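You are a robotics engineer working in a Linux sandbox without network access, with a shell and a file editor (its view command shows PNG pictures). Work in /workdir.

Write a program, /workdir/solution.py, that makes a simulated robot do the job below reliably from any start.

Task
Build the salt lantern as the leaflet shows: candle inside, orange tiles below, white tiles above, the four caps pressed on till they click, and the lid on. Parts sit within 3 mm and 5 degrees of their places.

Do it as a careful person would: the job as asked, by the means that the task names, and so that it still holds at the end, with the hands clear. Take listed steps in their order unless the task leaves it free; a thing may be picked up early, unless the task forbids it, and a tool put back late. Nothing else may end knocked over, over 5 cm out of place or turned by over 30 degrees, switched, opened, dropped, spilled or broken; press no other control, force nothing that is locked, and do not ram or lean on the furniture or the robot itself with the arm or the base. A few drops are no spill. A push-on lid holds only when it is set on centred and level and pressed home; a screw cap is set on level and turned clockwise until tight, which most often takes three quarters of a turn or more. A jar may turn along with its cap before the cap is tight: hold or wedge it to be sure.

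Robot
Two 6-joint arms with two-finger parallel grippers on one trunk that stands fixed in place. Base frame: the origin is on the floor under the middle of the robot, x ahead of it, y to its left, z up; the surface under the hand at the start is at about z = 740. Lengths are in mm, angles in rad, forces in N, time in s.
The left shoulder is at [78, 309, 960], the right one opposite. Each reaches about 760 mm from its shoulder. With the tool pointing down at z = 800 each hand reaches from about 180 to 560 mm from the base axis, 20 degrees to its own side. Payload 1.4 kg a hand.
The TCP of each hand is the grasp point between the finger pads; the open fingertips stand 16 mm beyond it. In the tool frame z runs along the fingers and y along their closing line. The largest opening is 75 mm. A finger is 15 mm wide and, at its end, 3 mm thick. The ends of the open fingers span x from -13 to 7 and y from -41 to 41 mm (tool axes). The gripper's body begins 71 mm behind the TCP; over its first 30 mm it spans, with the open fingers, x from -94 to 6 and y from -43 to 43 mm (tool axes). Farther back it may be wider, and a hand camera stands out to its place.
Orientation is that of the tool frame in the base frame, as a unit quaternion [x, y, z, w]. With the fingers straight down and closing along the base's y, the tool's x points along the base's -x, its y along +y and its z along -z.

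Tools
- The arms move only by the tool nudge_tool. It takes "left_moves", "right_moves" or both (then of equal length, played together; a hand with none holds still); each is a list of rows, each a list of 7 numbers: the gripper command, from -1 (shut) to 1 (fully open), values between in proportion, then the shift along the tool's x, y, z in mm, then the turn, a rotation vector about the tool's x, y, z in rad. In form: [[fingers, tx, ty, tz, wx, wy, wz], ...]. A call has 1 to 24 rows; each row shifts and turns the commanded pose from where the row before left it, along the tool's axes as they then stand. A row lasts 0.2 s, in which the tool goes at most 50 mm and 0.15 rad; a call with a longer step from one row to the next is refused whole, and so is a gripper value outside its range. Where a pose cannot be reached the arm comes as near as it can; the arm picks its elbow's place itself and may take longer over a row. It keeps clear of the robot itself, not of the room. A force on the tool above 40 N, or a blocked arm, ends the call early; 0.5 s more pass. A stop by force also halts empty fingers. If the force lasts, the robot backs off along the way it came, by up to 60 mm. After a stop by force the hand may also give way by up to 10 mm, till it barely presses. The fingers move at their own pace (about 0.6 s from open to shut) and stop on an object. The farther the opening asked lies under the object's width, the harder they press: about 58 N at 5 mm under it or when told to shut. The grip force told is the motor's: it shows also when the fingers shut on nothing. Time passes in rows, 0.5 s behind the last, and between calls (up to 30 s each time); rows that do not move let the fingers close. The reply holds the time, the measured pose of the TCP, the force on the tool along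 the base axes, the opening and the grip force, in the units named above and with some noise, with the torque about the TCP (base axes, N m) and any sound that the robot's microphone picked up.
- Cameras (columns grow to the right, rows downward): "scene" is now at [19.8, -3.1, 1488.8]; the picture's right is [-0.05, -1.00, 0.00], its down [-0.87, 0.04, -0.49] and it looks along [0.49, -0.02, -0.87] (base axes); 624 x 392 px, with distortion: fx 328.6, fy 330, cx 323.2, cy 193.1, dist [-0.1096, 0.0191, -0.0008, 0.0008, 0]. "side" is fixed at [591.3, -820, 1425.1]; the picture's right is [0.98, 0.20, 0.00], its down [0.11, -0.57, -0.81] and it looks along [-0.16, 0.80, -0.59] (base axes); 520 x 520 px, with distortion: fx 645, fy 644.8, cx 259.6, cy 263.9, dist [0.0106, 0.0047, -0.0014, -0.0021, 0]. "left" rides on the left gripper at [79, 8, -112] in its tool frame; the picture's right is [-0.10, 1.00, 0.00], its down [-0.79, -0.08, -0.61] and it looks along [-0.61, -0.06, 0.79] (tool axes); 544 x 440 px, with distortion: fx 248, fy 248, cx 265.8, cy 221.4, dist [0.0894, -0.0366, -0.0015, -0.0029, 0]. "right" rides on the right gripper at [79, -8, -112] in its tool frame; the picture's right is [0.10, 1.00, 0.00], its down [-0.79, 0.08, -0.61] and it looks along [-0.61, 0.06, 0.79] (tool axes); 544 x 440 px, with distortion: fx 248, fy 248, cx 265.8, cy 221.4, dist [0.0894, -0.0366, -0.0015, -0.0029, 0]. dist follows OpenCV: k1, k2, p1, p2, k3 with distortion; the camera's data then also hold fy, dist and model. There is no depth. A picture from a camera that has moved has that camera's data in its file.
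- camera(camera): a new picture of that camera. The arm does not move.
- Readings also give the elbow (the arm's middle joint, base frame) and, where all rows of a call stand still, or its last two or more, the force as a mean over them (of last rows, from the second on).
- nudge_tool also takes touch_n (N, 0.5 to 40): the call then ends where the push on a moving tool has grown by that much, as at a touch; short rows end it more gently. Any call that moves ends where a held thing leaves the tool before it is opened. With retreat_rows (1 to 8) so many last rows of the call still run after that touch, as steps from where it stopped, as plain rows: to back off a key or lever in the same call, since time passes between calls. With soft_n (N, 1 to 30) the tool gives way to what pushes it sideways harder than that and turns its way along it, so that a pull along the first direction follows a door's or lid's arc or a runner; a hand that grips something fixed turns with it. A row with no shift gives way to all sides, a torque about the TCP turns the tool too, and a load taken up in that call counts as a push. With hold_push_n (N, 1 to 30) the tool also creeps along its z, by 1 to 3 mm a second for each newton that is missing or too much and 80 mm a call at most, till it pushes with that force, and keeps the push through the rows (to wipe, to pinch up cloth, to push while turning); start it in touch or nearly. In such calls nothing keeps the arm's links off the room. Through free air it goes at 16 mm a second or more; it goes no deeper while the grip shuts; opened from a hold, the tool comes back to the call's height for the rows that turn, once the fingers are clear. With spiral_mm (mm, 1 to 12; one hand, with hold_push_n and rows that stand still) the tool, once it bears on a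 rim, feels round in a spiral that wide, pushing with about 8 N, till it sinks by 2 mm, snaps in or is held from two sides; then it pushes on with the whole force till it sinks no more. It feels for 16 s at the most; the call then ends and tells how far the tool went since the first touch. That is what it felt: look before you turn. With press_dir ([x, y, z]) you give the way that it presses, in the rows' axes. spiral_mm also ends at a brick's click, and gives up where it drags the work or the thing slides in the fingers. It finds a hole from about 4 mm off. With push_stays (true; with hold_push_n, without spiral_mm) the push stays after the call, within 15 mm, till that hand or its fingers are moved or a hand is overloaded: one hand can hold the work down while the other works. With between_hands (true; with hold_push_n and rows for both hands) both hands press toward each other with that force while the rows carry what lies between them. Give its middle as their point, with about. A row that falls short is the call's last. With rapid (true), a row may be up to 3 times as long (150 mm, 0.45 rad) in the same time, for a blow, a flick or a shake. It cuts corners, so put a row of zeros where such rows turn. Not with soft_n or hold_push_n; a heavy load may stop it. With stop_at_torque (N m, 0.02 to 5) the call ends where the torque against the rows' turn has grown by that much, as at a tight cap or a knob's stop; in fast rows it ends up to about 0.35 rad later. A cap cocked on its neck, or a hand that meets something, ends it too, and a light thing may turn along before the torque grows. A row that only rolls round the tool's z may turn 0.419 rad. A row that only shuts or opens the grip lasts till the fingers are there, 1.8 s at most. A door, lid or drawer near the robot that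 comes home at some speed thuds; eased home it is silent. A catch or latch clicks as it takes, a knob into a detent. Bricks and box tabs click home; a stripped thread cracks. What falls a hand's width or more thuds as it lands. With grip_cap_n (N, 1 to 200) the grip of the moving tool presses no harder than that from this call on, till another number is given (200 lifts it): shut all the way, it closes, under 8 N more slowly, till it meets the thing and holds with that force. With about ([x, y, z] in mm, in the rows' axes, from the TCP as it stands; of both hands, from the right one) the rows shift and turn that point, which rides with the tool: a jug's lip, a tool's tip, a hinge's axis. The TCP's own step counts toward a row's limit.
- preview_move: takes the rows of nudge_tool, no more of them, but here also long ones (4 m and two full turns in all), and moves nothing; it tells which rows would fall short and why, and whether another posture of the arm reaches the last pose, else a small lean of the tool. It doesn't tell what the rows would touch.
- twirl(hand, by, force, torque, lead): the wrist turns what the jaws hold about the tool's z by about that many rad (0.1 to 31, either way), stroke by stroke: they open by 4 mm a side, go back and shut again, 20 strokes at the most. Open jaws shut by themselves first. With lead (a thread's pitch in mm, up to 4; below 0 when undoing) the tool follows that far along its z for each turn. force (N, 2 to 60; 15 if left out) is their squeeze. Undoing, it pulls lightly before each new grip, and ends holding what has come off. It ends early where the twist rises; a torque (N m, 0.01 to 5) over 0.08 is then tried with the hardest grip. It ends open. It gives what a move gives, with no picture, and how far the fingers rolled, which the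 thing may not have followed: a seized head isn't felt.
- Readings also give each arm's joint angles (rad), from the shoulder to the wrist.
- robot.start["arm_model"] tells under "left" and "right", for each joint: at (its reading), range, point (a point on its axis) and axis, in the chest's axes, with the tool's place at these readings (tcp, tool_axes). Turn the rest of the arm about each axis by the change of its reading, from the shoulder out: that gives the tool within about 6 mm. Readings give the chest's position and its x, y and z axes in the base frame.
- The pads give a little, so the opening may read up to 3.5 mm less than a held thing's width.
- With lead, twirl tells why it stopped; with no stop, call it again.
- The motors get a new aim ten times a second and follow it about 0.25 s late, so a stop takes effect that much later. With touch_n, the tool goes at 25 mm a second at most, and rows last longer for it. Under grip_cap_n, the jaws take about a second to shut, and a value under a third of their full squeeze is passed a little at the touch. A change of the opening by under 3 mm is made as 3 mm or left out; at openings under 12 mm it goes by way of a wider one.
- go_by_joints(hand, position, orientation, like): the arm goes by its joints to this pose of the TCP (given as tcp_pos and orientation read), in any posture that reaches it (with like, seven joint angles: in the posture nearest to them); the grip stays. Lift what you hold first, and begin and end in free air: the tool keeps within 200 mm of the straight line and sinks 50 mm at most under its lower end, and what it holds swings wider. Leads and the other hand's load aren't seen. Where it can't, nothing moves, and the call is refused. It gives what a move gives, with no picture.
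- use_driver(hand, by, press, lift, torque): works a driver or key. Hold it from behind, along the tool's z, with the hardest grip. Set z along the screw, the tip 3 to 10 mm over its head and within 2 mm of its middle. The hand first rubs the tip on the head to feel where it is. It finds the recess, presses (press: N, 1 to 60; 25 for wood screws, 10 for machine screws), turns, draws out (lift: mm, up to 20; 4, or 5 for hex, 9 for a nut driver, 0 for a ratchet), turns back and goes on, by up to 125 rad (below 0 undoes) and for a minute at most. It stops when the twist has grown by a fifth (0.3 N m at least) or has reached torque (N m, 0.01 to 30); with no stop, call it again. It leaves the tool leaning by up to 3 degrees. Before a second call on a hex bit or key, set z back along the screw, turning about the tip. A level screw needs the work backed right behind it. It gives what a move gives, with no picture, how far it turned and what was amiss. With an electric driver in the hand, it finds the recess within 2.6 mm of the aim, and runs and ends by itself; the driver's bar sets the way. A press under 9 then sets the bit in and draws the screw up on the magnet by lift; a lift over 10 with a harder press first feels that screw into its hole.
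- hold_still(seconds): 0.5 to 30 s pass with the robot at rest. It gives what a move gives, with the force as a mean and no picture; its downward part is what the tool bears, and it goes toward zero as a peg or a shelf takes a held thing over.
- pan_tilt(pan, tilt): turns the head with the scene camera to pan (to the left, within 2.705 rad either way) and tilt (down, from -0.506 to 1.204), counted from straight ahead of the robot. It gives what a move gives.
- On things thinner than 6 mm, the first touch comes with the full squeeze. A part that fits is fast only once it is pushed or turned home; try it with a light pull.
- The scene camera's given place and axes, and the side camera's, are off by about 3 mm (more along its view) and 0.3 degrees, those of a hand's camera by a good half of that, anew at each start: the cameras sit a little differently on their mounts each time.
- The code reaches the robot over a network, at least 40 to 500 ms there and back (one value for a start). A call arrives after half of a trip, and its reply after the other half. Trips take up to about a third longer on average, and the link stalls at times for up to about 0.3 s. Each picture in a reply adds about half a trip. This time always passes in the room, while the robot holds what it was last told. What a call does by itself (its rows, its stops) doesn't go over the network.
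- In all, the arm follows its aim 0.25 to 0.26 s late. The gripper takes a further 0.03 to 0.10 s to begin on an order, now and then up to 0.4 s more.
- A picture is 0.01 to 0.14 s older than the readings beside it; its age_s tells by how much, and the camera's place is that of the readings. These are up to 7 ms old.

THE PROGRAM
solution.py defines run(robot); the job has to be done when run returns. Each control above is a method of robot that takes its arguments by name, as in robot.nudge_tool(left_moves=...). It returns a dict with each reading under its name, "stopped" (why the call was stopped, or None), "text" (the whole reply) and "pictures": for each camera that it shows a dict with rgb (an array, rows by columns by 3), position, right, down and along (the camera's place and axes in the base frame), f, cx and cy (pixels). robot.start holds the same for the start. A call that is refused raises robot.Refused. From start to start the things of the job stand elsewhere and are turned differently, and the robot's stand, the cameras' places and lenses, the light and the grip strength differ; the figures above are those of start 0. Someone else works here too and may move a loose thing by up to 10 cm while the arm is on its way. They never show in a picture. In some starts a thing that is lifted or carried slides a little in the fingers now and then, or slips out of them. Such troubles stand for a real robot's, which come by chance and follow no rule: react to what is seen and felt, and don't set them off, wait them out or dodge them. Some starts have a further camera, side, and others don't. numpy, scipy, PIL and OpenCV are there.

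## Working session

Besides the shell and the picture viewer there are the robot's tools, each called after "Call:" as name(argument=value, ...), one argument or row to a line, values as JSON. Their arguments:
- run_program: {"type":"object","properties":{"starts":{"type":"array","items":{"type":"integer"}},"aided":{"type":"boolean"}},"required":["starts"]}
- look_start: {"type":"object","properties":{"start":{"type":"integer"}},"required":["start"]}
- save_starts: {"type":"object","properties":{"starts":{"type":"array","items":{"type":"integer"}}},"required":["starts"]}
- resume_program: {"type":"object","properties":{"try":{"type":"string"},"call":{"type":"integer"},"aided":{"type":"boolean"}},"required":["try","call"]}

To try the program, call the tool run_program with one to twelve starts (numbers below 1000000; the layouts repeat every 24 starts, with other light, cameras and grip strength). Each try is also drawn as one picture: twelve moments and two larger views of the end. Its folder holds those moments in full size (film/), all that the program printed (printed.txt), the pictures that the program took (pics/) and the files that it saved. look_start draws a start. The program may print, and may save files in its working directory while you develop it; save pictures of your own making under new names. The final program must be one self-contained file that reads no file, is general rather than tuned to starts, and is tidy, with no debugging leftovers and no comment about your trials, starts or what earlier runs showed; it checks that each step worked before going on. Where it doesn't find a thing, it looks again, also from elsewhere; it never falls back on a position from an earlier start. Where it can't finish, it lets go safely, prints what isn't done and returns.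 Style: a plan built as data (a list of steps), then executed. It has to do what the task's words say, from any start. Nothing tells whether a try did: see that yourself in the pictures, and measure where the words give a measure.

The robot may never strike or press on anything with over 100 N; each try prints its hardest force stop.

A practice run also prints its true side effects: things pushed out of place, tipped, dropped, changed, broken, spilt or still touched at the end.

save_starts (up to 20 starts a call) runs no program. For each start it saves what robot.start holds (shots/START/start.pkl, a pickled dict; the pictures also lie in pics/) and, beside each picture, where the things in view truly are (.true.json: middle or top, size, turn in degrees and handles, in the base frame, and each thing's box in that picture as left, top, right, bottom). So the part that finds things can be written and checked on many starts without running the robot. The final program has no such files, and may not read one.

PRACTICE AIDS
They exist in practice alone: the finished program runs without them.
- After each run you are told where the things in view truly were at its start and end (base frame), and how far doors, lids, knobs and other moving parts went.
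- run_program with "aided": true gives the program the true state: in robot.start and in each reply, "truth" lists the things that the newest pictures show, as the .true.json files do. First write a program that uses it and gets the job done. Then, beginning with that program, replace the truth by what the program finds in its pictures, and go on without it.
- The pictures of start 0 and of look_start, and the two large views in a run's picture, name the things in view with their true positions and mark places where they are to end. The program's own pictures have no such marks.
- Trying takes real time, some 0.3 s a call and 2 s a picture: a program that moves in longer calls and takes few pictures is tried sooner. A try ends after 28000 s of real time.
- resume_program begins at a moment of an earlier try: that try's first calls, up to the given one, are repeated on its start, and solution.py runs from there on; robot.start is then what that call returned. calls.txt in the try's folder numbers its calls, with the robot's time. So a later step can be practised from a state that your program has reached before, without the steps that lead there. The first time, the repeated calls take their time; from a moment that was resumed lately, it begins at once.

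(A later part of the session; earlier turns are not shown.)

```bash
cd /workdir && cat src/[a-y]_*.py > solution.py && python3 tmp/flakes.py solution.py all | grep -v "unused local" | head; wc solution.py; grep -n -i -E "truth|open\(|DEV|debug|trial|imwrite|pickle" solution.py | head; sed -n 1,420p solution.py
```

```text
unused globals ['run']
stored only set()
long lines []
  2344  13839 114511 solution.py
91:    """Six standard deviations, given in mm and degrees."""
582:    """Searches widely for the change of state (in standard deviations) that fits the edges best."""
906:    def trial_fit(self, view, things):
938:    def note_fit(self, trial):
939:        for thing, seen, good in zip(trial.things, trial.seen, trial.good):
942:    def keep_fit(self, trial):
943:        self.note_fit(trial)
944:        self.x, self.cov = trial.x, (trial.cov + trial.cov.T) / 2
945:        for thing, anchor in zip(trial.things, trial.anchors):
950:    def wider_fit(self, view, trial):
"""Builds the salt lantern: candle, posts, orange and white tiles, frame, caps and lid.

Every part has an edge model. Each picture is fitted with these models, and one Kalman
filter holds the poses of the parts together with the errors of the arms and cameras.
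Lengths are in mm, and poses are 4 x 4 matrices in the base frame unless told otherwise.
"""
import contextlib
import copy
import functools
import itertools
import re
from dataclasses import dataclass, field
from types import SimpleNamespace

import cv2
import numpy as np
from scipy.ndimage import gaussian_filter
from scipy.sparse.csgraph import dijkstra
from scipy.spatial import cKDTree
from scipy.spatial.transform import Rotation

TABLE = 740.0
MAT = 1.3                       # the mat hides this much of whatever stands on it
DEG = np.pi / 180
SIDES = {"left": 1, "right": -1}
CORNERS = ((-1, -1), (1, -1), (1, 1), (-1, 1))
X, Y, Z = 0, 1, 2


class Trouble(Exception):
    """A step can't go on the way it was planned."""


# ---------------------------------------------------------------- geometry

def shift(x=0.0, y=0.0, z=0.0):
    pose = np.eye(4)
    pose[:3, 3] = x, y, z
    return pose


def turn(axis, angle):
    """Rotation about X, Y or Z; an array of angles gives an array of poses."""
    angle = np.asarray(angle, float)
    pose = np.zeros(angle.shape + (4, 4)) + np.eye(4)
    i, j = (axis + 1) % 3, (axis + 2) % 3
    pose[..., i, i] = pose[..., j, j] = np.cos(angle)
    pose[..., j, i] = np.sin(angle)
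    pose[..., i, j] = -np.sin(angle)
    return pose


def spot(x, y, z, yaw=0.0):
    return shift(x, y, z) @ turn(Z, yaw)


def to_pose(vector):
    """Pose from a shift and a rotation vector."""
    pose = shift(*vector[:3])
    pose[:3, :3] = cv2.Rodrigues(np.array(vector[3:], float))[0]
    return pose


def to_vector(pose):
    return np.r_[pose[:3, 3], Rotation.from_matrix(pose[:3, :3]).as_rotvec()]


def inverse(pose):
    return np.linalg.inv(pose)


def apply(pose, points):
    """Points in a pose's parent axes; an array of poses gives a row of points for each."""
    offset = pose[:3, 3] if pose.ndim == 2 else pose[:, None, :3, 3]
    return np.asarray(points, float) @ pose[..., :3, :3].swapaxes(-1, -2) + offset


def lean_of(pose):
    return np.arccos(np.clip(pose[2, 2], -1, 1))


def adjoint(pose):
    """Carries a small motion (shift, turn) from a pose's own axes to its parent's."""
    out = np.zeros((6, 6))
    out[:3, :3] = out[3:, 3:] = pose[:3, :3]
    out[:3, 3:] = np.cross(pose[:3, 3], pose[:3, :3].T).T
    return out


def spread(*values):
    """Six standard deviations, given in mm and degrees."""
    return np.array(values, float) * [1, 1, 1, DEG, DEG, DEG]


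def between(start, end, count):
    """Poses along the straight way from start (left out) to end."""
    swing = to_vector(inverse(start) @ end)[3:]
    travel = end[:3, 3] - start[:3, 3]
    return np.array([shift(*travel * t) @ start @ to_pose(np.r_[0, 0, 0, swing * t])
                     for t in np.arange(1, count + 1) / count])


# ---------------------------------------------------------------- kinematics

DOWN = np.diag([-1.0, 1, -1, 1])
WRIST_TO_TCP = shift(44, 0, 166.3)
UPPER_ARM, FOREARM, WRIST = 264.0, (245.0, 60.0), 74.0
LOWER_LIMITS = np.array([-2.583, -1.535, 0.25, -1.535, 0.035, -2.059])
UPPER_LIMITS = np.array([3.019, 2.059, 3.054, 1.535, 3.106, 2.059])


def pointing(heading, tilt):
    """Tool pointing down, then tilted so that the fingers reach out toward the heading."""
    return turn(Z, heading) @ turn(Y, -tilt) @ DOWN


def links(side, q):
    """Frames of the six joints and of the tool."""
    s, q = SIDES[side], np.moveaxis(np.asarray(q, float), -1, 0)
    steps = (shift(60, 300 * s, 960) @ turn(Z, -s * q[0]),
             shift(20) @ turn(Y, q[1]),
             shift(z=UPPER_ARM) @ turn(Y, q[2] - np.pi / 2),
             shift(FOREARM[0], 0, FOREARM[1]) @ turn(Y, q[3] - np.pi / 2),
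             shift(z=-WRIST) @ turn(X, s * (q[4] - np.pi / 2)),
             turn(Z, s * q[5]),
             DOWN @ WRIST_TO_TCP)
    return list(itertools.accumulate(steps, np.matmul))


def tool_pose(side, q):
    return links(side, q)[-1]


def joint_angles(side, pose):
    """Joint angles for one or many tool poses; the elbow passes its limit where a pose is out of reach."""
    s = SIDES[side]
    wrist = pose @ inverse(WRIST_TO_TCP) @ DOWN
    x, y, z = np.moveaxis(wrist[..., :3, 3] - [60, 300 * s, 960], -1, 0)
    azimuth = np.arctan2(y, x)
    m = turn(Z, -azimuth) @ wrist
    pitch = np.arctan2(m[..., 0, 2], m[..., 2, 2])
    out, up = np.hypot(x, y) - 20 + WRIST * np.sin(pitch), z + WRIST * np.cos(pitch)
    fore = np.hypot(*FOREARM)
    cos = np.clip((out ** 2 + up ** 2 - UPPER_ARM ** 2 - fore ** 2) / (2 * UPPER_ARM * fore), -1, 1)
    bend = np.arccos(cos)
    shoulder = np.arctan2(out, up) - np.arctan2(fore * np.sin(bend), UPPER_ARM + fore * cos)
    elbow = bend + np.arctan2(FOREARM[1], FOREARM[0])
    return np.stack([-s * azimuth, shoulder, elbow, pitch + np.pi - shoulder - elbow,
                     np.pi / 2 - s * np.arcsin(np.clip(m[..., 1, 2], -1, 1)),
                     s * np.arctan2(m[..., 1, 0], m[..., 1, 1])], -1)


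def joint_room(q):
    """How far the joints are from their nearest limit, in rad."""
    return np.minimum(q - LOWER_LIMITS, UPPER_LIMITS - q).min(-1)


def joint_twists(side, q):
    """Columns: the tool's motion (about the base's origin) for a turn of each joint."""
    s, frames = SIDES[side], links(side, q)
    axes = np.array([sign * frame[:3, axis] for frame, axis, sign
                     in zip(frames, (Z, Y, Y, Y, X, Z), (-s, 1, 1, 1, s, s))])
    return np.c_[np.cross([frame[:3, 3] for frame in frames[:6]], axes), axes].T


def joint_torques(twists, point, force):
    """Joint torques (N m) from a force (N) at a point."""
    return twists.T @ np.r_[force, np.cross(point, force)] / 1000


def gravity_torques(side, q, load):
    """Rough joint torques from the arm's own weight and a load (kg) in the fingers."""
    frames, twists = links(side, q), joint_twists(side, q)
    masses = ((1, 1.2, (0, 0, 130)), (2, 1.0, (130, 0, 40)), (3, 0.4, (0, 0, -50)),
              (6, 0.8, (-35, 0, -110)), (6, load, (0, 0, 0)))
    return sum(joint_torques(twists, apply(frames[link], centre), (0, 0, -9.8 * mass))
               * (np.arange(6) <= link) for link, mass, centre in masses)


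# ---------------------------------------------------------------- shapes

SOCKET, SOCKET_FLOOR, RECESS_FLOOR, BASE_TOP = 47.0, 15.0, 19.5, 27.0
POST_LENGTH, PIN_TOP, PIN = 117.0, 138.0, 49.0
TILE_HEIGHT, FRAME_HEIGHT, PLUG_HEIGHT, STAND_HEIGHT = 52.0, 11.0, 6.0, 14.0
FRAME_SEAT = SOCKET_FLOOR + POST_LENGTH
FRAME_TOP = FRAME_SEAT + FRAME_HEIGHT
LEAFLET, LEAFLET_LEAN = (210, 297), turn(Y, 28 * DEG)      # half its width, and its height


def rectangle(a, b, x=0.0, y=0.0):
    return np.array(CORNERS) * [a, b] + [x, y]


def circle(radius, x=0.0, y=0.0, count=24):
    angles = np.arange(count) * 2 * np.pi / count
    radius *= 1 + (np.pi / count) ** 2 / 3
    return np.c_[x + radius * np.cos(angles), y + radius * np.sin(angles)]


def ring(outline, z):
    points = np.c_[outline, np.full(len(outline), z)]
    return np.stack([points, np.roll(points, -1, 0)], 1)


def uprights(outline, low, high):
    return np.array([[(x, y, low), (x, y, high)] for x, y in outline], float)


def prism(outline, low, high):
    return [ring(outline, low), ring(outline, high), uprights(outline, low, high)]


def box(a, b, low, high, x=0.0, y=0.0):
    return (x - a, y - b, low), (x + a, y + b, high)


def four_ways(a, b, low, high, x, y):
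    """A box and its three copies, a quarter turn apart."""
    return [box(a, b, low, high, x, y), box(b, a, low, high, -y, x),
            box(a, b, low, high, -x, -y), box(b, a, low, high, y, -x)]


class Shape:
    """A part in its own axes, with the origin in the middle of its foot.

    edges are what a camera sees of it; boxes and rods (x, y, radius, low, high) are
    what it hides; bulk is the boxes that a hand keeps clear of.
    """

    def __init__(self, colour, edges, boxes=(), rods=(), bulk=None, mass=0.0):
        self.colour, self.mass = colour, mass
        self.edges = np.concatenate([np.zeros((0, 2, 3)), *edges])
        self.boxes = np.array(boxes, float).reshape(-1, 2, 3)
        self.rods = np.array(rods, float).reshape(-1, 5)
        if bulk is None:
            bulk = list(boxes) + [box(r, r, low, high, x, y) for x, y, r, low, high in rods]
        self.bulk = np.array(bulk, float)
        self.low, self.high = self.bulk[:, 0].min(0), self.bulk[:, 1].max(0)
        self.centre = (self.low + self.high) / 2
        self.skin = np.concatenate([box_points(*corners, 11) for corners in self.bulk])
        self.spheres = np.c_[self.skin, np.zeros(len(self.skin))]
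        self.corners = np.concatenate([self.edges[:, 0], *(box_points(*corners, 1000) for corners in self.boxes)])

    def faces(self):
        """Points all over the part, and for each the outward normal times its share of the area."""
        gap, patches = np.linalg.norm(self.high - self.low) / 11, []
        for (low, high), axis, end in itertools.product(self.boxes, range(3), (0, 1)):
            counts = np.where(np.arange(3) == axis, 1, np.ceil((high - low) / gap).clip(2)).astype(int)
            parts = (np.indices(counts).reshape(3, -1).T + 0.5) / counts
            parts[:, axis] = end
            area = np.delete(high - low, axis).prod() / len(parts) * (2 * end - 1)
            patches += [(low + part * (high - low), np.eye(3)[axis] * area) for part in parts]
        for (x, y, radius, low, high), (a, b) in itertools.product(self.rods, circle(1, count=12)):
            count = int((high - low) / gap) + 1
            area = np.pi * radius * (high - low) / 6 / count
            patches += [((x + a * radius, y + b * radius, z), (a * area, b * area, 0))
                        for z in low + (np.arange(count) + 0.5) / count * (high - low)]
            patches += [((x + 0.7 * a * radius, y + 0.7 * b * radius, z), (0, 0, sign * np.pi * radius ** 2 / 12))
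                        for z, sign in ((low, -1), (high, 1))]
        return tuple(np.array(column) for column in zip(*patches))

    def edges_from(self, eye):
        """The fixed edges and the outlines that the rods show to an eye."""
        edges = [self.edges]
        for x, y, radius, low, high in self.rods[self.rods[:, 4] - self.rods[:, 3] > 7]:
            away = eye[:2] - (x, y)
            angles = (np.arctan2(away[1], away[0]) + np.array([1, -1])
                      * np.arccos(min(1, radius / (np.linalg.norm(away) + 1e-6))))
            sides = np.c_[x + radius * np.cos(angles), y + radius * np.sin(angles)]
            edges.append(uprights(sides, low + 1, high - 1))
        return np.concatenate(edges)

    def depth(self, eye, rays, skin=0.15):
        """How far each unit ray from the eye runs before it enters the part."""
        slope = 1 / np.where(abs(rays) < 1e-9, 1e-9, rays)
        a = (self.boxes[:, None, 0] + skin - eye) * slope
        b = (self.boxes[:, None, 1] - skin - eye) * slope
        enter, leave = list(np.minimum(a, b).max(2)), list(np.maximum(a, b).min(2))
        for x, y, radius, low, high in self.rods:
            away = eye[:2] - (x, y)
            flat, along = (rays[:, :2] ** 2).sum(1) + 1e-12, rays[:, :2] @ away
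            root = np.sqrt(np.maximum(along ** 2 - flat * (away @ away - (radius - 2 * skin) ** 2), 0))
            a, b = (low + skin - eye[2]) * slope[:, 2], (high - skin - eye[2]) * slope[:, 2]
            enter.append(np.maximum((-along - root) / flat, np.minimum(a, b)))
            leave.append(np.minimum((-along + root) / flat, np.maximum(a, b)))
        enter, leave = np.array(enter), np.array(leave)
        return np.where((enter < leave) & (leave > 0), enter, np.inf).min(0, initial=np.inf)


def box_points(low, high, gap):
    """Points on the faces of a box."""
    axes = [np.linspace(a, b, int(np.ceil((b - a) / gap)) + 1) for a, b in zip(low, high)]
    points = np.stack(np.meshgrid(*axes), -1).reshape(-1, 3)
    return points[((points == low) | (points == high)).any(1)]


def base_shape():
    sockets = [rectangle(11.55, 11.55, a * SOCKET, b * SOCKET) for a, b in CORNERS]
    edges = prism(rectangle(69.9, 69.9), 0, BASE_TOP) + [ring(circle(20), BASE_TOP)]
    edges += [ring(circle(20), RECESS_FLOOR)] + [ring(socket, BASE_TOP) for socket in sockets]
    boxes = [box(69.9, 69.9, 0, SOCKET_FLOOR)] + four_ways(5.675, 69.9, 0, BASE_TOP, 64.225, 0)
    boxes += four_ways(24.95, 35.45, 0, BASE_TOP, 44.95, 0) + four_ways(3, 3, 0, BASE_TOP, 17.3, 17.3)
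    return Shape("slate", edges, boxes, bulk=[box(70, 70, 0, BASE_TOP)])


def post_shape():
    w, g, d = 10.85, 4.5, 6.0
    outline = [(-w, -w), (w, -w), (w, -g), (d, -g), (d, g), (w, g),
               (w, w), (g, w), (g, d), (-g, d), (-g, w), (-w, w)]
    boxes = [((x0, y0, 0), (x1, y1, POST_LENGTH)) for x0, y0, x1, y1
             in ((-w, -w, d, d), (-w, -w, w, -g), (-w, -w, -g, w), (g, g, w, w))]
    return Shape("walnut", prism(outline, 0, POST_LENGTH) + [ring(circle(2.2, -2, -2, 8), PIN_TOP)],
                 boxes, [(-2, -2, 3, POST_LENGTH, PIN_TOP)],
                 [box(11, 11, 0, POST_LENGTH), box(3, 3, POST_LENGTH, PIN_TOP, -2, -2)], mass=0.04)


def frame_shape():
    edges = prism(rectangle(63, 63), 0, FRAME_HEIGHT) + prism(rectangle(30, 30), 0, FRAME_HEIGHT)[:2]
    edges += [ring(circle(4.1, a * PIN, b * PIN, 12), FRAME_HEIGHT) for a, b in CORNERS]
    return Shape("walnut", edges, four_ways(16.5, 63, 0, FRAME_HEIGHT, 46.5, 0), mass=0.09)


def lid_shape():
    dots = [ring(circle(2.62, x, y, 8), 9.45) for x, y in circle(22.46, count=12)]
    return Shape("brass", [ring(rectangle(34.9, 34.9), 8.9), ring(circle(8.35), 30)] + dots,
                 [box(34.9, 34.9, PLUG_HEIGHT, 8.9), box(29, 29, 0, PLUG_HEIGHT)],
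                 [(0, 0, 9.85, 18.5, 29.8)], mass=0.2)


def block_shape(colour, a, b, height, mass=0.0):
    return Shape(colour, prism(rectangle(a, b), 0, height), [box(a, b, 0, height)], mass=mass)


SHAPES = {
    "plate": Shape("any", [], [box(125, 435, 797, 853, 45)]),
    "leaflet": Shape("any", [], [box(40, LEAFLET[0] + 8, 0, LEAFLET[1] + 8, 36)]),
    "base": base_shape(),
    "holder": block_shape("wood", 65, 65, 28.9),
    "rack": block_shape("wood", 114.9, 84.9, 25),
    "stand": Shape("wood", [], [box(48, 48, 0, STAND_HEIGHT - 0.5)]),
    "post": post_shape(),
    "orange tile": block_shape("orange", 39.9, 3.7, TILE_HEIGHT, 0.07),
    "white tile": block_shape("white", 39.9, 3.7, TILE_HEIGHT, 0.07),
    "frame": frame_shape(),
    "lid": lid_shape(),
    "candle": Shape("white", [ring(circle(19), 0), ring(circle(19), 43.4)],
                    rods=[(0, 0, 19, 0, 43.4), (0, 0, 3.8, 43.4, 52.5), (0, 0, 2.6, 52.5, 60.5)],
                    bulk=[box(19, 19, 0, 44), box(4, 4, 44, 62)], mass=0.04),
    "cap": Shape("brass", [ring(circle(9, count=16), 0), ring(circle(9, count=16), 11.9),
                           ring(circle(4, count=12), 17), ring(circle(3.7, count=12), 0)],
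                 rods=[(0, 0, 9, 0, 11.9), (0, 0, 6.5, 11.9, 14.5), (0, 0, 4, 14.5, 17)],
                 bulk=[box(9, 9, 0, 17)], mass=0.03),
}

FULL_OPENING = 75.0
# A finger in slices along the tool's z: z, near x, far x, thickness.
FINGER = np.array([(16.5, 6.5, 3, 2.7), (14, 6.7, -7.5, 3.1), (4.6, 7, -17.5, 4.6), (-12.7, 7.7, -30, 7.3),
                   (-34, 7.9, -52, 16.3), (-45, 8, -72, 21), (-51, 8, -93, 23.5), (-71, 10, -94, 25)])
FINGER_OUTLINE = np.array([(7.8, 21, -45.6), (7.7, 7.3, -12.75), (6.6, 2.75, 16.65), (5.9, 0.05, 16.5),
                           (-7.5, 0.25, 13.9), (-17.5, 0.7, 4.6), (-37, 1.15, -23.1)])
PALM = (-94, -50, -101), (10, 50, -71)
# The forearm's far end and the motor that stands out from the wrist, by the number of their links.
ARM_SPHERES = {2: np.array([(t * FOREARM[0], 0, t * FOREARM[1], 45) for t in np.linspace(0.4, 1, 5)]),
               3: np.array([(45, 0, -30, 35), (58, 0, -WRIST, 42)])}
SIGHT_LINE = np.linspace((0, 0, 12, 0), (79, 0, -112, 0), 16)
# The robot's plate, mast and shoulders, with the margin that it keeps to them.
ROBOT_BODY = np.array([box(124, 458, 700, 858, 44), box(70, 300, 850, 1500, -7),
                       box(66, 66, 850, 1045, 60, 300), box(66, 66, 850, 1045, 60, -300)], float)


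def fingers_shape(width):
    """The outline that a hand's camera sees of its own fingers."""
    outline = FINGER_OUTLINE + [0, width / 2, 0]
    edges = np.stack([outline[:-1], outline[1:]], 1)
    return Shape("slate", [edges, edges * [1, -1, 1]], [PALM])


def finger_slices(width):
    """Corner points of each slice of each finger, in the tool's axes."""
    return np.array([[[(x, sign * (width / 2 + y), z) for x in (near, far) for y in (0, thick)]
                      for z, near, far, thick in FINGER] for sign in (1, -1)])


@functools.lru_cache(None)
def hand_spheres(side, width):
    """The hand as spheres (x, y, z, radius) in the tool's axes."""
    points = [box_points(*PALM, 13)]
    for z in (16.5, 14, 9, 3, -4, -12, -21, -31, -39, -46, -51, -61):
        near, far, thick = (np.interp(-z, -FINGER[:, 0], FINGER[:, i]) for i in (1, 2, 3))
        points += [[(x, sign * (width / 2 + y), z)] for sign in (1, -1) for y in (0, thick)
                   for x in np.linspace(far, near, int((near - far) / 9) + 2)]
    points.append([(x, y, z) for x, z in ((10, -60), (10, -66), (10, -77), (10, -90))
                   for y in np.linspace(-40, 40, 13)])
    points = np.concatenate(points)
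    camera = np.array([86, 8 * SIDES[side], -121])
    bar = [(*(camera + t * ((-10, 0, -135) - camera)), 7) for t in np.linspace(0.2, 1, 8)]
    wrist = [(-44, 0, z, 42) for z in (-120, -160, -200)]
    return np.r_[np.c_[points, np.zeros(len(points))], [(*camera, 18)], bar, wrist]


# ---------------------------------------------------------------- pictures

# Ranges of brightness, blueness and greenness (logarithms), counted from the mat's own.
COLOURS = {
    "mat": [((-9, 9), (-0.18, 9), (-9, 9))],
    "slate": [((-1.4, 0.1), (-0.58, -0.2), (-9, 9))],
    "wood": [((-0.2, 0.8), (-1.3, -0.55), (-0.04, 0.1))],
    "walnut": [((-2.5, 0.15), (-1.7, -0.55), (-0.2, 0.01))],
    "brass": [((-2.5, 0.6), (-9, -0.4), (0.015, 9)), ((0.3, 9), (-9, -0.3), (-9, 9))],
    "white": [((-0.15, 9), (-0.85, -0.25), (-9, 9))],
    "orange": [((-1.5, 0.5), (-9, -0.95), (-9, 0.04))],
}
COLOUR_SOFTNESS = (0.25, 0.12, 0.04)
DIRECTIONS = 8


class View:
    """One picture, with its lens and what can be read from its pixels."""
```

```bash
cd /workdir && cat src/j_run.py src/i_hand.py
```

```text
# ---------------------------------------------------------------- the plan

@dataclass(eq=False)
class Step:
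    """Parts of one kind go into their seats, which are given in the base's axes."""
    task: str
    kind: str
    seats: list
    play: np.ndarray            # how loosely a part sits there
    guides: tuple = (None, (), 0)   # the kind of part that guides it in, at which of its points, and at how many
    push: float = 0.0           # the most that it is pressed home with, in N
    click: bool = False


def four_seats(x, y, z):
    return [turn(Z, quarter * np.pi / 2) @ shift(x, y, z) for quarter in range(4)]


GROOVES = ("post", ((8.4, 0, POST_LENGTH), (0, 8.4, POST_LENGTH)))
PINS = ("post", ((-2, -2, PIN_TOP),))
OPENING = ("frame", ((30, 0, FRAME_HEIGHT), (-30, 0, FRAME_HEIGHT)))
PLAN = [
    Step("set the candle into the base", "candle", [shift(z=RECESS_FLOOR)],
         play=spread(0.5, 0.5, 0.5, 0.3, 0.3, 1), push=23),
    Step("stand the posts in their sockets", "post", four_seats(-SOCKET, -SOCKET, SOCKET_FLOOR),
         play=spread(0.45, 0.45, 0.1, 0.15, 0.15, 1.5), push=6),
    Step("slide the orange tiles in", "orange tile", four_seats(0, SOCKET, BASE_TOP),
         play=spread(0.6, 0.6, 0.1, 0.7, 0.1, 0.6), guides=(*GROOVES, 2)),
    Step("slide the white tiles in", "white tile", four_seats(0, SOCKET, BASE_TOP + TILE_HEIGHT),
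         play=spread(0.6, 0.6, 0.1, 0.7, 0.1, 0.6), guides=(*GROOVES, 2)),
    Step("lay the frame on the pins", "frame", [shift(z=FRAME_SEAT)],
         play=spread(0.8, 0.8, 0.1, 0.1, 0.1, 0.8), guides=(*PINS, 4)),
    Step("press the caps on", "cap", four_seats(PIN, PIN, FRAME_TOP),
         play=spread(0.8, 0.8, 0.2, 0.3, 0.3, 1), guides=(*PINS, 1), push=37, click=True),
    Step("put the lid on", "lid", [shift(z=FRAME_TOP - PLUG_HEIGHT)],
         play=spread(0.9, 0.9, 0.1, 0.1, 0.1, 1.2), guides=(*OPENING, 2), push=11),
]
PLAY = {step.kind: step.play for step in PLAN}


def built_in(world, kind):
    return [thing for thing in world.of_kind(kind) if thing.seat is not None]


def empty_seats(world, step):
    return [seat for seat in step.seats
            if all(np.linalg.norm((seat - thing.seat)[:3, 3]) > 1 for thing in built_in(world, step.kind))]


def true_seat(world, step, seat):
    """Where a seat is in the room, given where the parts that guide into it really stand."""
    base, (kind, points, count) = world.base_pose(), step.guides
    if not kind:
        return base @ seat
    pairs = [(apply(inverse(seat) @ thing.seat, point), apply(inverse(base @ seat) @ world.pose(thing), point))
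             for thing in built_in(world, kind) for point in points]
    pairs.sort(key=lambda pair: np.linalg.norm(pair[0][:2]))
    meant, found = (np.array(side)[:, :2] @ (1, 1j) for side in zip(*pairs[:count]))
    offset = (found - meant).mean()
    return base @ seat @ spot(offset.real, offset.imag, 0, np.angle(np.vdot(meant, found - found.mean())) * (count > 1))


def reseat(world):
    """Forgets where within their play the built-in parts stood, since a touch may have moved them."""
    for thing in world.things:
        if thing.seat is not None:
            world.put(thing, thing.seat, PLAY[thing.kind], world.of_kind("base")[0])


def loose(world, kind):
    return [thing for thing in world.of_kind(kind) if thing.seat is None]


def gather(rig, step):
    """Makes sure that a part is known for each empty seat of a step."""
    while len(rig.world.of_kind(step.kind)) < len(step.seats):
        seek(rig, step.kind, [] if step.push else empty_seats(rig.world, step))


def set_aside(rig, move):
    with Carry(rig, move, lambda: move.target) as carry:
        carry.take()
        carry.lay()


def build_in(rig, step, move):
    """Takes a part to its seat, and sees that it sits there."""
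    world = rig.world
    with Carry(rig, move, lambda: true_seat(world, step, move.target)) as carry:
        carry.take()
        carry.insert()
        if step.push:
            carry.press(step.push, step.click)
        carry.release()
    move.thing.seat, move.thing.astray = move.target, False
    reseat(world)
    view = rig.look(move.side, but=[move.thing])
    if not sits(world, view, move.thing) or (move.thing.sought and step.kind == "post"):
        look_closer(rig, move.thing)


def sits(world, view, thing):
    """Whether a picture shows a part in its seat."""
    stuck = [shift(z=up) for up in (0, 7, 14, 24)]
    moved = world.fit_moved(view, thing, spread(1, 1, 3, 1, 1, 1), jumps=stuck, doubt=3)
    return moved is not None and mismatch(thing.kind, world.pose(thing), world.base_pose() @ thing.seat) < 3


def look_closer(rig, thing):
    """Settles from several sides whether a part is in its seat."""
    point = apply(rig.world.base_pose() @ thing.seat, thing.shape.centre)
    rig.world.lose(thing)
    found = examine(rig, thing.kind, point, [thing.seat])
    if not found or found.seat is None:
        raise Trouble(f"the {thing.kind} doesn't sit in its place")


def advance(rig, step):
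    """Makes one move toward the end of a step; a part that lies astray goes first."""
    gather(rig, step)
    parts, seats, base = loose(rig.world, step.kind), empty_seats(rig.world, step), rig.world.base_pose()
    astray = [part for part in parts if part.astray]
    in_the_way = any(np.linalg.norm((rig.world.pose(part) - base)[:2, 3]) < 100 for part in astray)
    for first in (astray, [] if in_the_way else parts):
        move = first and direct_move(rig, parts, seats, base, first)
        if move:
            return build_in(rig, step, move)
        for part in first:
            move = detour(rig, part, base @ np.array(seats))
            if move:
                return set_aside(rig, move)
    if parts:
        rig.world.lose((astray + parts)[0])
        raise Trouble(f"no {step.kind} can be taken where it is")


def make_way(rig):
    """Moves aside the caps and the lid, where the lantern would stand in the way of taking them."""
    world = rig.world
    for step in PLAN:
        gather(rig, step)
    lantern = [Obstacle(world.base_pose(), np.array([box(70, 70, 0, FRAME_TOP + 17)]))]
    built_by_then = [thing for step in PLAN[:-2] for thing in world.of_kind(step.kind)]
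    for step in PLAN[-2:]:
        for thing in loose(world, step.kind):
            later = rig.standing(without=built_by_then + loose(world, step.kind)) + lantern
            if rate_grasps(rig, step.kind, world.pose(thing), later)[0].min() > 12:
                move = detour(rig, thing, world.base_pose() @ np.array(step.seats), lantern)
                if move:
                    set_aside(rig, move)


def persist(rig, action, *arguments, tries=10):
    """Does something, and begins it anew, a little differently each time, if it goes wrong."""
    for attempt in range(tries):
        rig.unease = 2.0 * min(attempt, 5)
        try:
            return action(rig, *arguments)
        except (Trouble, rig.robot.Refused) as trouble:
            print(f"Setback: {trouble}.")
    raise Trouble("too many setbacks in a row")


def carry_out(rig, step):
    for _ in range(len(step.seats) + 12):
        if not empty_seats(rig.world, step):
            return
        persist(rig, advance, step)
    raise Trouble("too many moves")


def run(robot):
    rig, to_do = Rig(robot), list(PLAN)
    try:
        persist(rig, survey, tries=2)
        persist(rig, make_way, tries=6)
        while to_do:
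            carry_out(rig, to_do[0])
            print(f"Done: {to_do.pop(0).task}.")
    except Trouble as trouble:
        print(f"Not done ({trouble}): {'; '.join(step.task for step in to_do)}.")
    for side in SIDES:
        with contextlib.suppress(Trouble):
            persist(rig, Rig.park, side, tries=2)


# ---------------------------------------------------------------- taking and putting

NUDGED = spread(4, 4, 0.1, 0.05, 0.05, 4)
# Where to peck, ahead and aside: a hand's camera is least sure along its own line of sight.
PECKS = [[(0, 0), (0, 0), (-1.3, 0), (1.3, 0)], [(0, 0), (-2.5, 0), (2.5, 0), (-1, 0.8), (-1, -0.8)],
         [(0, 0), (-4, 0), (4, 0), (1, 0.8), (1, -0.8), (-5.5, 0), (5.5, 0)]]
PUSHES = (6, 11, 15, 19, 23, 27, 32, 37)


class Carry:
    """One move of one part. aim() tells where it is to end; heights are counted from there.

    As a context, it frees the hand when the move goes wrong.
    """

    def __init__(self, rig, move, aim):
        self.rig, self.world, self.aim = rig, rig.world, aim
        self.thing, self.side, self.grip, self.grasp = move.thing, move.side, move.grip, move.grasp
        self.handling, self.lifted = HANDLING[self.thing.kind], False
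        self.world.relabel(self.thing, move.alike)

    def __enter__(self):
        return self

    def __exit__(self, kind, *_):
        if kind:
            self.give_up()

    def fail(self, what):
        raise Trouble(f"the {self.thing.kind} {what}")

    def tool_on_part(self, away=0.0):
        return backed_off(self.world.pose(self.thing) @ self.grasp, away)

    def tool_at(self, height, aside=(0, 0)):
        tool = self.aim() @ inverse(self.world.local(self.thing))
        across = tool[:3, 1] * [1, 1, 0]
        return shift(*aside[0] * np.cross(across, UP) + aside[1] * across + (0, 0, height)) @ tool

    def height(self):
        return self.world.pose(self.thing)[2, 3] - self.aim()[2, 3]

    def pads(self):
        """The frame of the pads in the held part's axes."""
        return inverse(self.world.local(self.thing)) @ shift(*self.grip.pad)

    def sight(self, least=0.45):
        """Makes sure with a new picture that the part lies where the hand expects it."""
        world, thing = self.world, self.thing
        view = self.rig.look(self.side, but=[thing])
        about = inverse(world.pose(thing)) @ shift(*apply(world.pose(thing), thing.shape.centre))
        if world.fit_moved(view, thing, NUDGED, about) is None and thing.seen > 8 and thing.fit < least:
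            world.lose(thing)
            self.fail("isn't where it was")

    def check_width(self):
        if abs(self.world.arms[self.side].width - self.grip.width + 1) > 3.5:
            self.fail("isn't held properly")

    def check_hold(self, doubt=1.5):
        """Sees anew how the part lies in the fingers, and where all else is; tells how far it slid."""
        world, thing = self.world, self.thing
        view = self.rig.look(self.side)
        self.check_width()
        up, pads, before = world.pose(thing)[2, :3], self.pads(), world.local(thing)
        above_pads = ((thing.shape.skin - pads[:3, 3]) @ up).max()
        slips = [shift(*-up * slide) for slide in np.arange(0, above_pads + 12, 5)]
        world.fit_moved(view, thing, self.handling.slip, pads, slips, doubt)
        return np.linalg.norm((world.local(thing) - before)[:3, 3])

    def reach(self):
        """Brings the open fingers round the part."""
        rig, side = self.rig, self.side
        rig.park(other_side(side))
        rig.opening[side] = self.grip.opening
        rig.travel(side, self.tool_on_part(APPROACH))
        self.sight()
        rig.glide(side, self.tool_on_part(12), rest=0)
        rig.creep(side, self.tool_on_part(), 3)
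        self.sight(0.2)
        if rig.settle(side, self.tool_on_part(), 1.3, self.grip.pad):
            self.sight(0.2)

    def take(self):
        """Grips the part and lifts it clear."""
        rig, world, side, thing = self.rig, self.world, self.side, self.thing
        self.reach()
        rig.grip(side, 0)
        world.take(thing, side, self.grasp @ shift(*self.grip.pad), round_one=thing.kind in ("candle", "cap", "lid"))
        rig.heard = ""
        self.check_hold(doubt=6)
        self.lifted = True
        rig.rise(side)
        world.loosen(thing, spread(0.15, 0.1, 0.15, 0.3, 0.3, 0.3), self.pads())
        self.check_hold()

    def insert(self):
        """Pecks gently at the seat's mouth till the part sinks in, and lowers it home."""
        rig, side, entry = self.rig, self.side, self.handling.entry
        for pecks in PECKS:
            rig.travel(side, self.tool_at(entry + HOVER))
            self.check_hold()
            for aside in pecks:
                rig.creep(side, self.tool_at(entry + 4, aside), 4)
                if self.check_hold(doubt=4) > 3:
                    break
                rig.settle(side, self.tool_at(entry + 4, aside), 1.2, self.world.local(self.thing)[:3, 3])
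                rig.creep(side, self.tool_at(entry - 4.5, aside), 8, force=(0, 0, -self.handling.peck))
                if self.height() < entry - 3.5 and self.sink():
                    return
            rig.creep(side, self.tool_at(entry + 8), 4, calm=False)
            self.world.loosen(self.thing, self.handling.slip / 2, self.pads())
        self.fail("didn't go in")

    def sink(self):
        """Lowers the part, step by step, as far as the fingers can follow it; tells whether it went."""
        rig, side = self.rig, self.side
        fall = falls(side, self.grip, self.tool_at(0)[None], rig.obstacles(side), self.handling.fall)[0]
        for goal in np.arange(self.handling.entry - 17, fall + 2, -14):
            rig.creep(side, self.tool_at(goal), 3)
            if self.height() > goal + 8:
                return False
        for push in (2, 6):
            goal = fall or -push
            rig.creep(side, self.tool_at(goal), int(abs(self.height() - goal) / 6) + 3)
            if self.height() < fall + 2:
                break
        return self.height() < fall + 12

    def press(self, most, click):
        """Presses the part home, harder and harder, up to a force or till it clicks."""
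        def clicked():
            return click and re.search("heard.*(snap|click)", self.rig.heard)

        for force in PUSHES:
            if force <= most and not clicked():
                self.rig.creep(self.side, self.tool_at(-1), 4, force=(0, 0, -force))
                self.check_width()
        self.rig.creep(self.side, self.tool_at(0), 5, force=(0, 0, -2))
        if click and not clicked():
            self.fail("didn't click")

    def lay(self):
        """Sets the part down on the table."""
        rig, side = self.rig, self.side
        rig.travel(side, self.tool_at(HOVER))
        self.check_hold()
        rig.creep(side, self.tool_at(5), 4)
        self.check_hold(doubt=4)
        rig.creep(side, self.tool_at(-2), 5)
        self.release()
        self.world.put(self.thing, on_table(self.thing.kind, self.world.pose(self.thing)), ON_TABLE / 2)
        self.thing.astray = lean_of(self.aim()) > 0.1
        self.sight()

    def release(self):
        self.rig.grip(self.side, self.grip.opening)
        self.world.let_go(self.thing)
        self.rig.rise(self.side)

    def lay_anywhere(self):
        """Sets the part down on a free spot, in a stance that the grasp allows."""
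        rig, kind, tool = self.rig, self.thing.kind, self.world.tool(self.side)
        places = (table_places(kind, rig.standing())[:, None] @ self.handling.alike).reshape(-1, 4, 4)
        for ends in (shift(z=up) @ places for up in (0, 4, 10, 20)):
            tools = ends @ inverse(self.world.local(self.thing))
            cost = rate_tools(rig, self.side, self.grip, tools, rig.standing())[0]
            cost += np.linalg.norm(tools[:, :3, 3] - tool[:3, 3], axis=1) / 100 + 10 * (abs(ends[:, 2, 2]) < 0.5)
            if cost.min(initial=NO_WAY) < NO_WAY:
                self.aim = ends[cost.argmin()].copy
                return self.lay()
        return self.fail("can't be set down anywhere")

    def give_up(self):
        """Sets down what the fingers still hold, or else notes that it is lost, and draws the hand back."""
        rig, world, side, thing = self.rig, self.world, self.side, self.thing
        for _ in range(3):
            with contextlib.suppress(Trouble, rig.robot.Refused):
                if thing.hand and self.lifted:
                    rig.grip(side, 0)
                    self.check_width()
                    with contextlib.suppress(Trouble):
                        rig.rise(side)
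                    self.check_hold()
                    self.lay_anywhere()
        if thing.hand:
            world.lose(thing)
            rig.opening[side] = max(self.grip.opening, min(FULL_OPENING, world.arms[side].width + 12))
        with contextlib.suppress(Trouble):
            rig.grip(side, rig.opening[side])
            if world.tool(side)[2, 3] < TABLE + 200:
                rig.rise(side)
```

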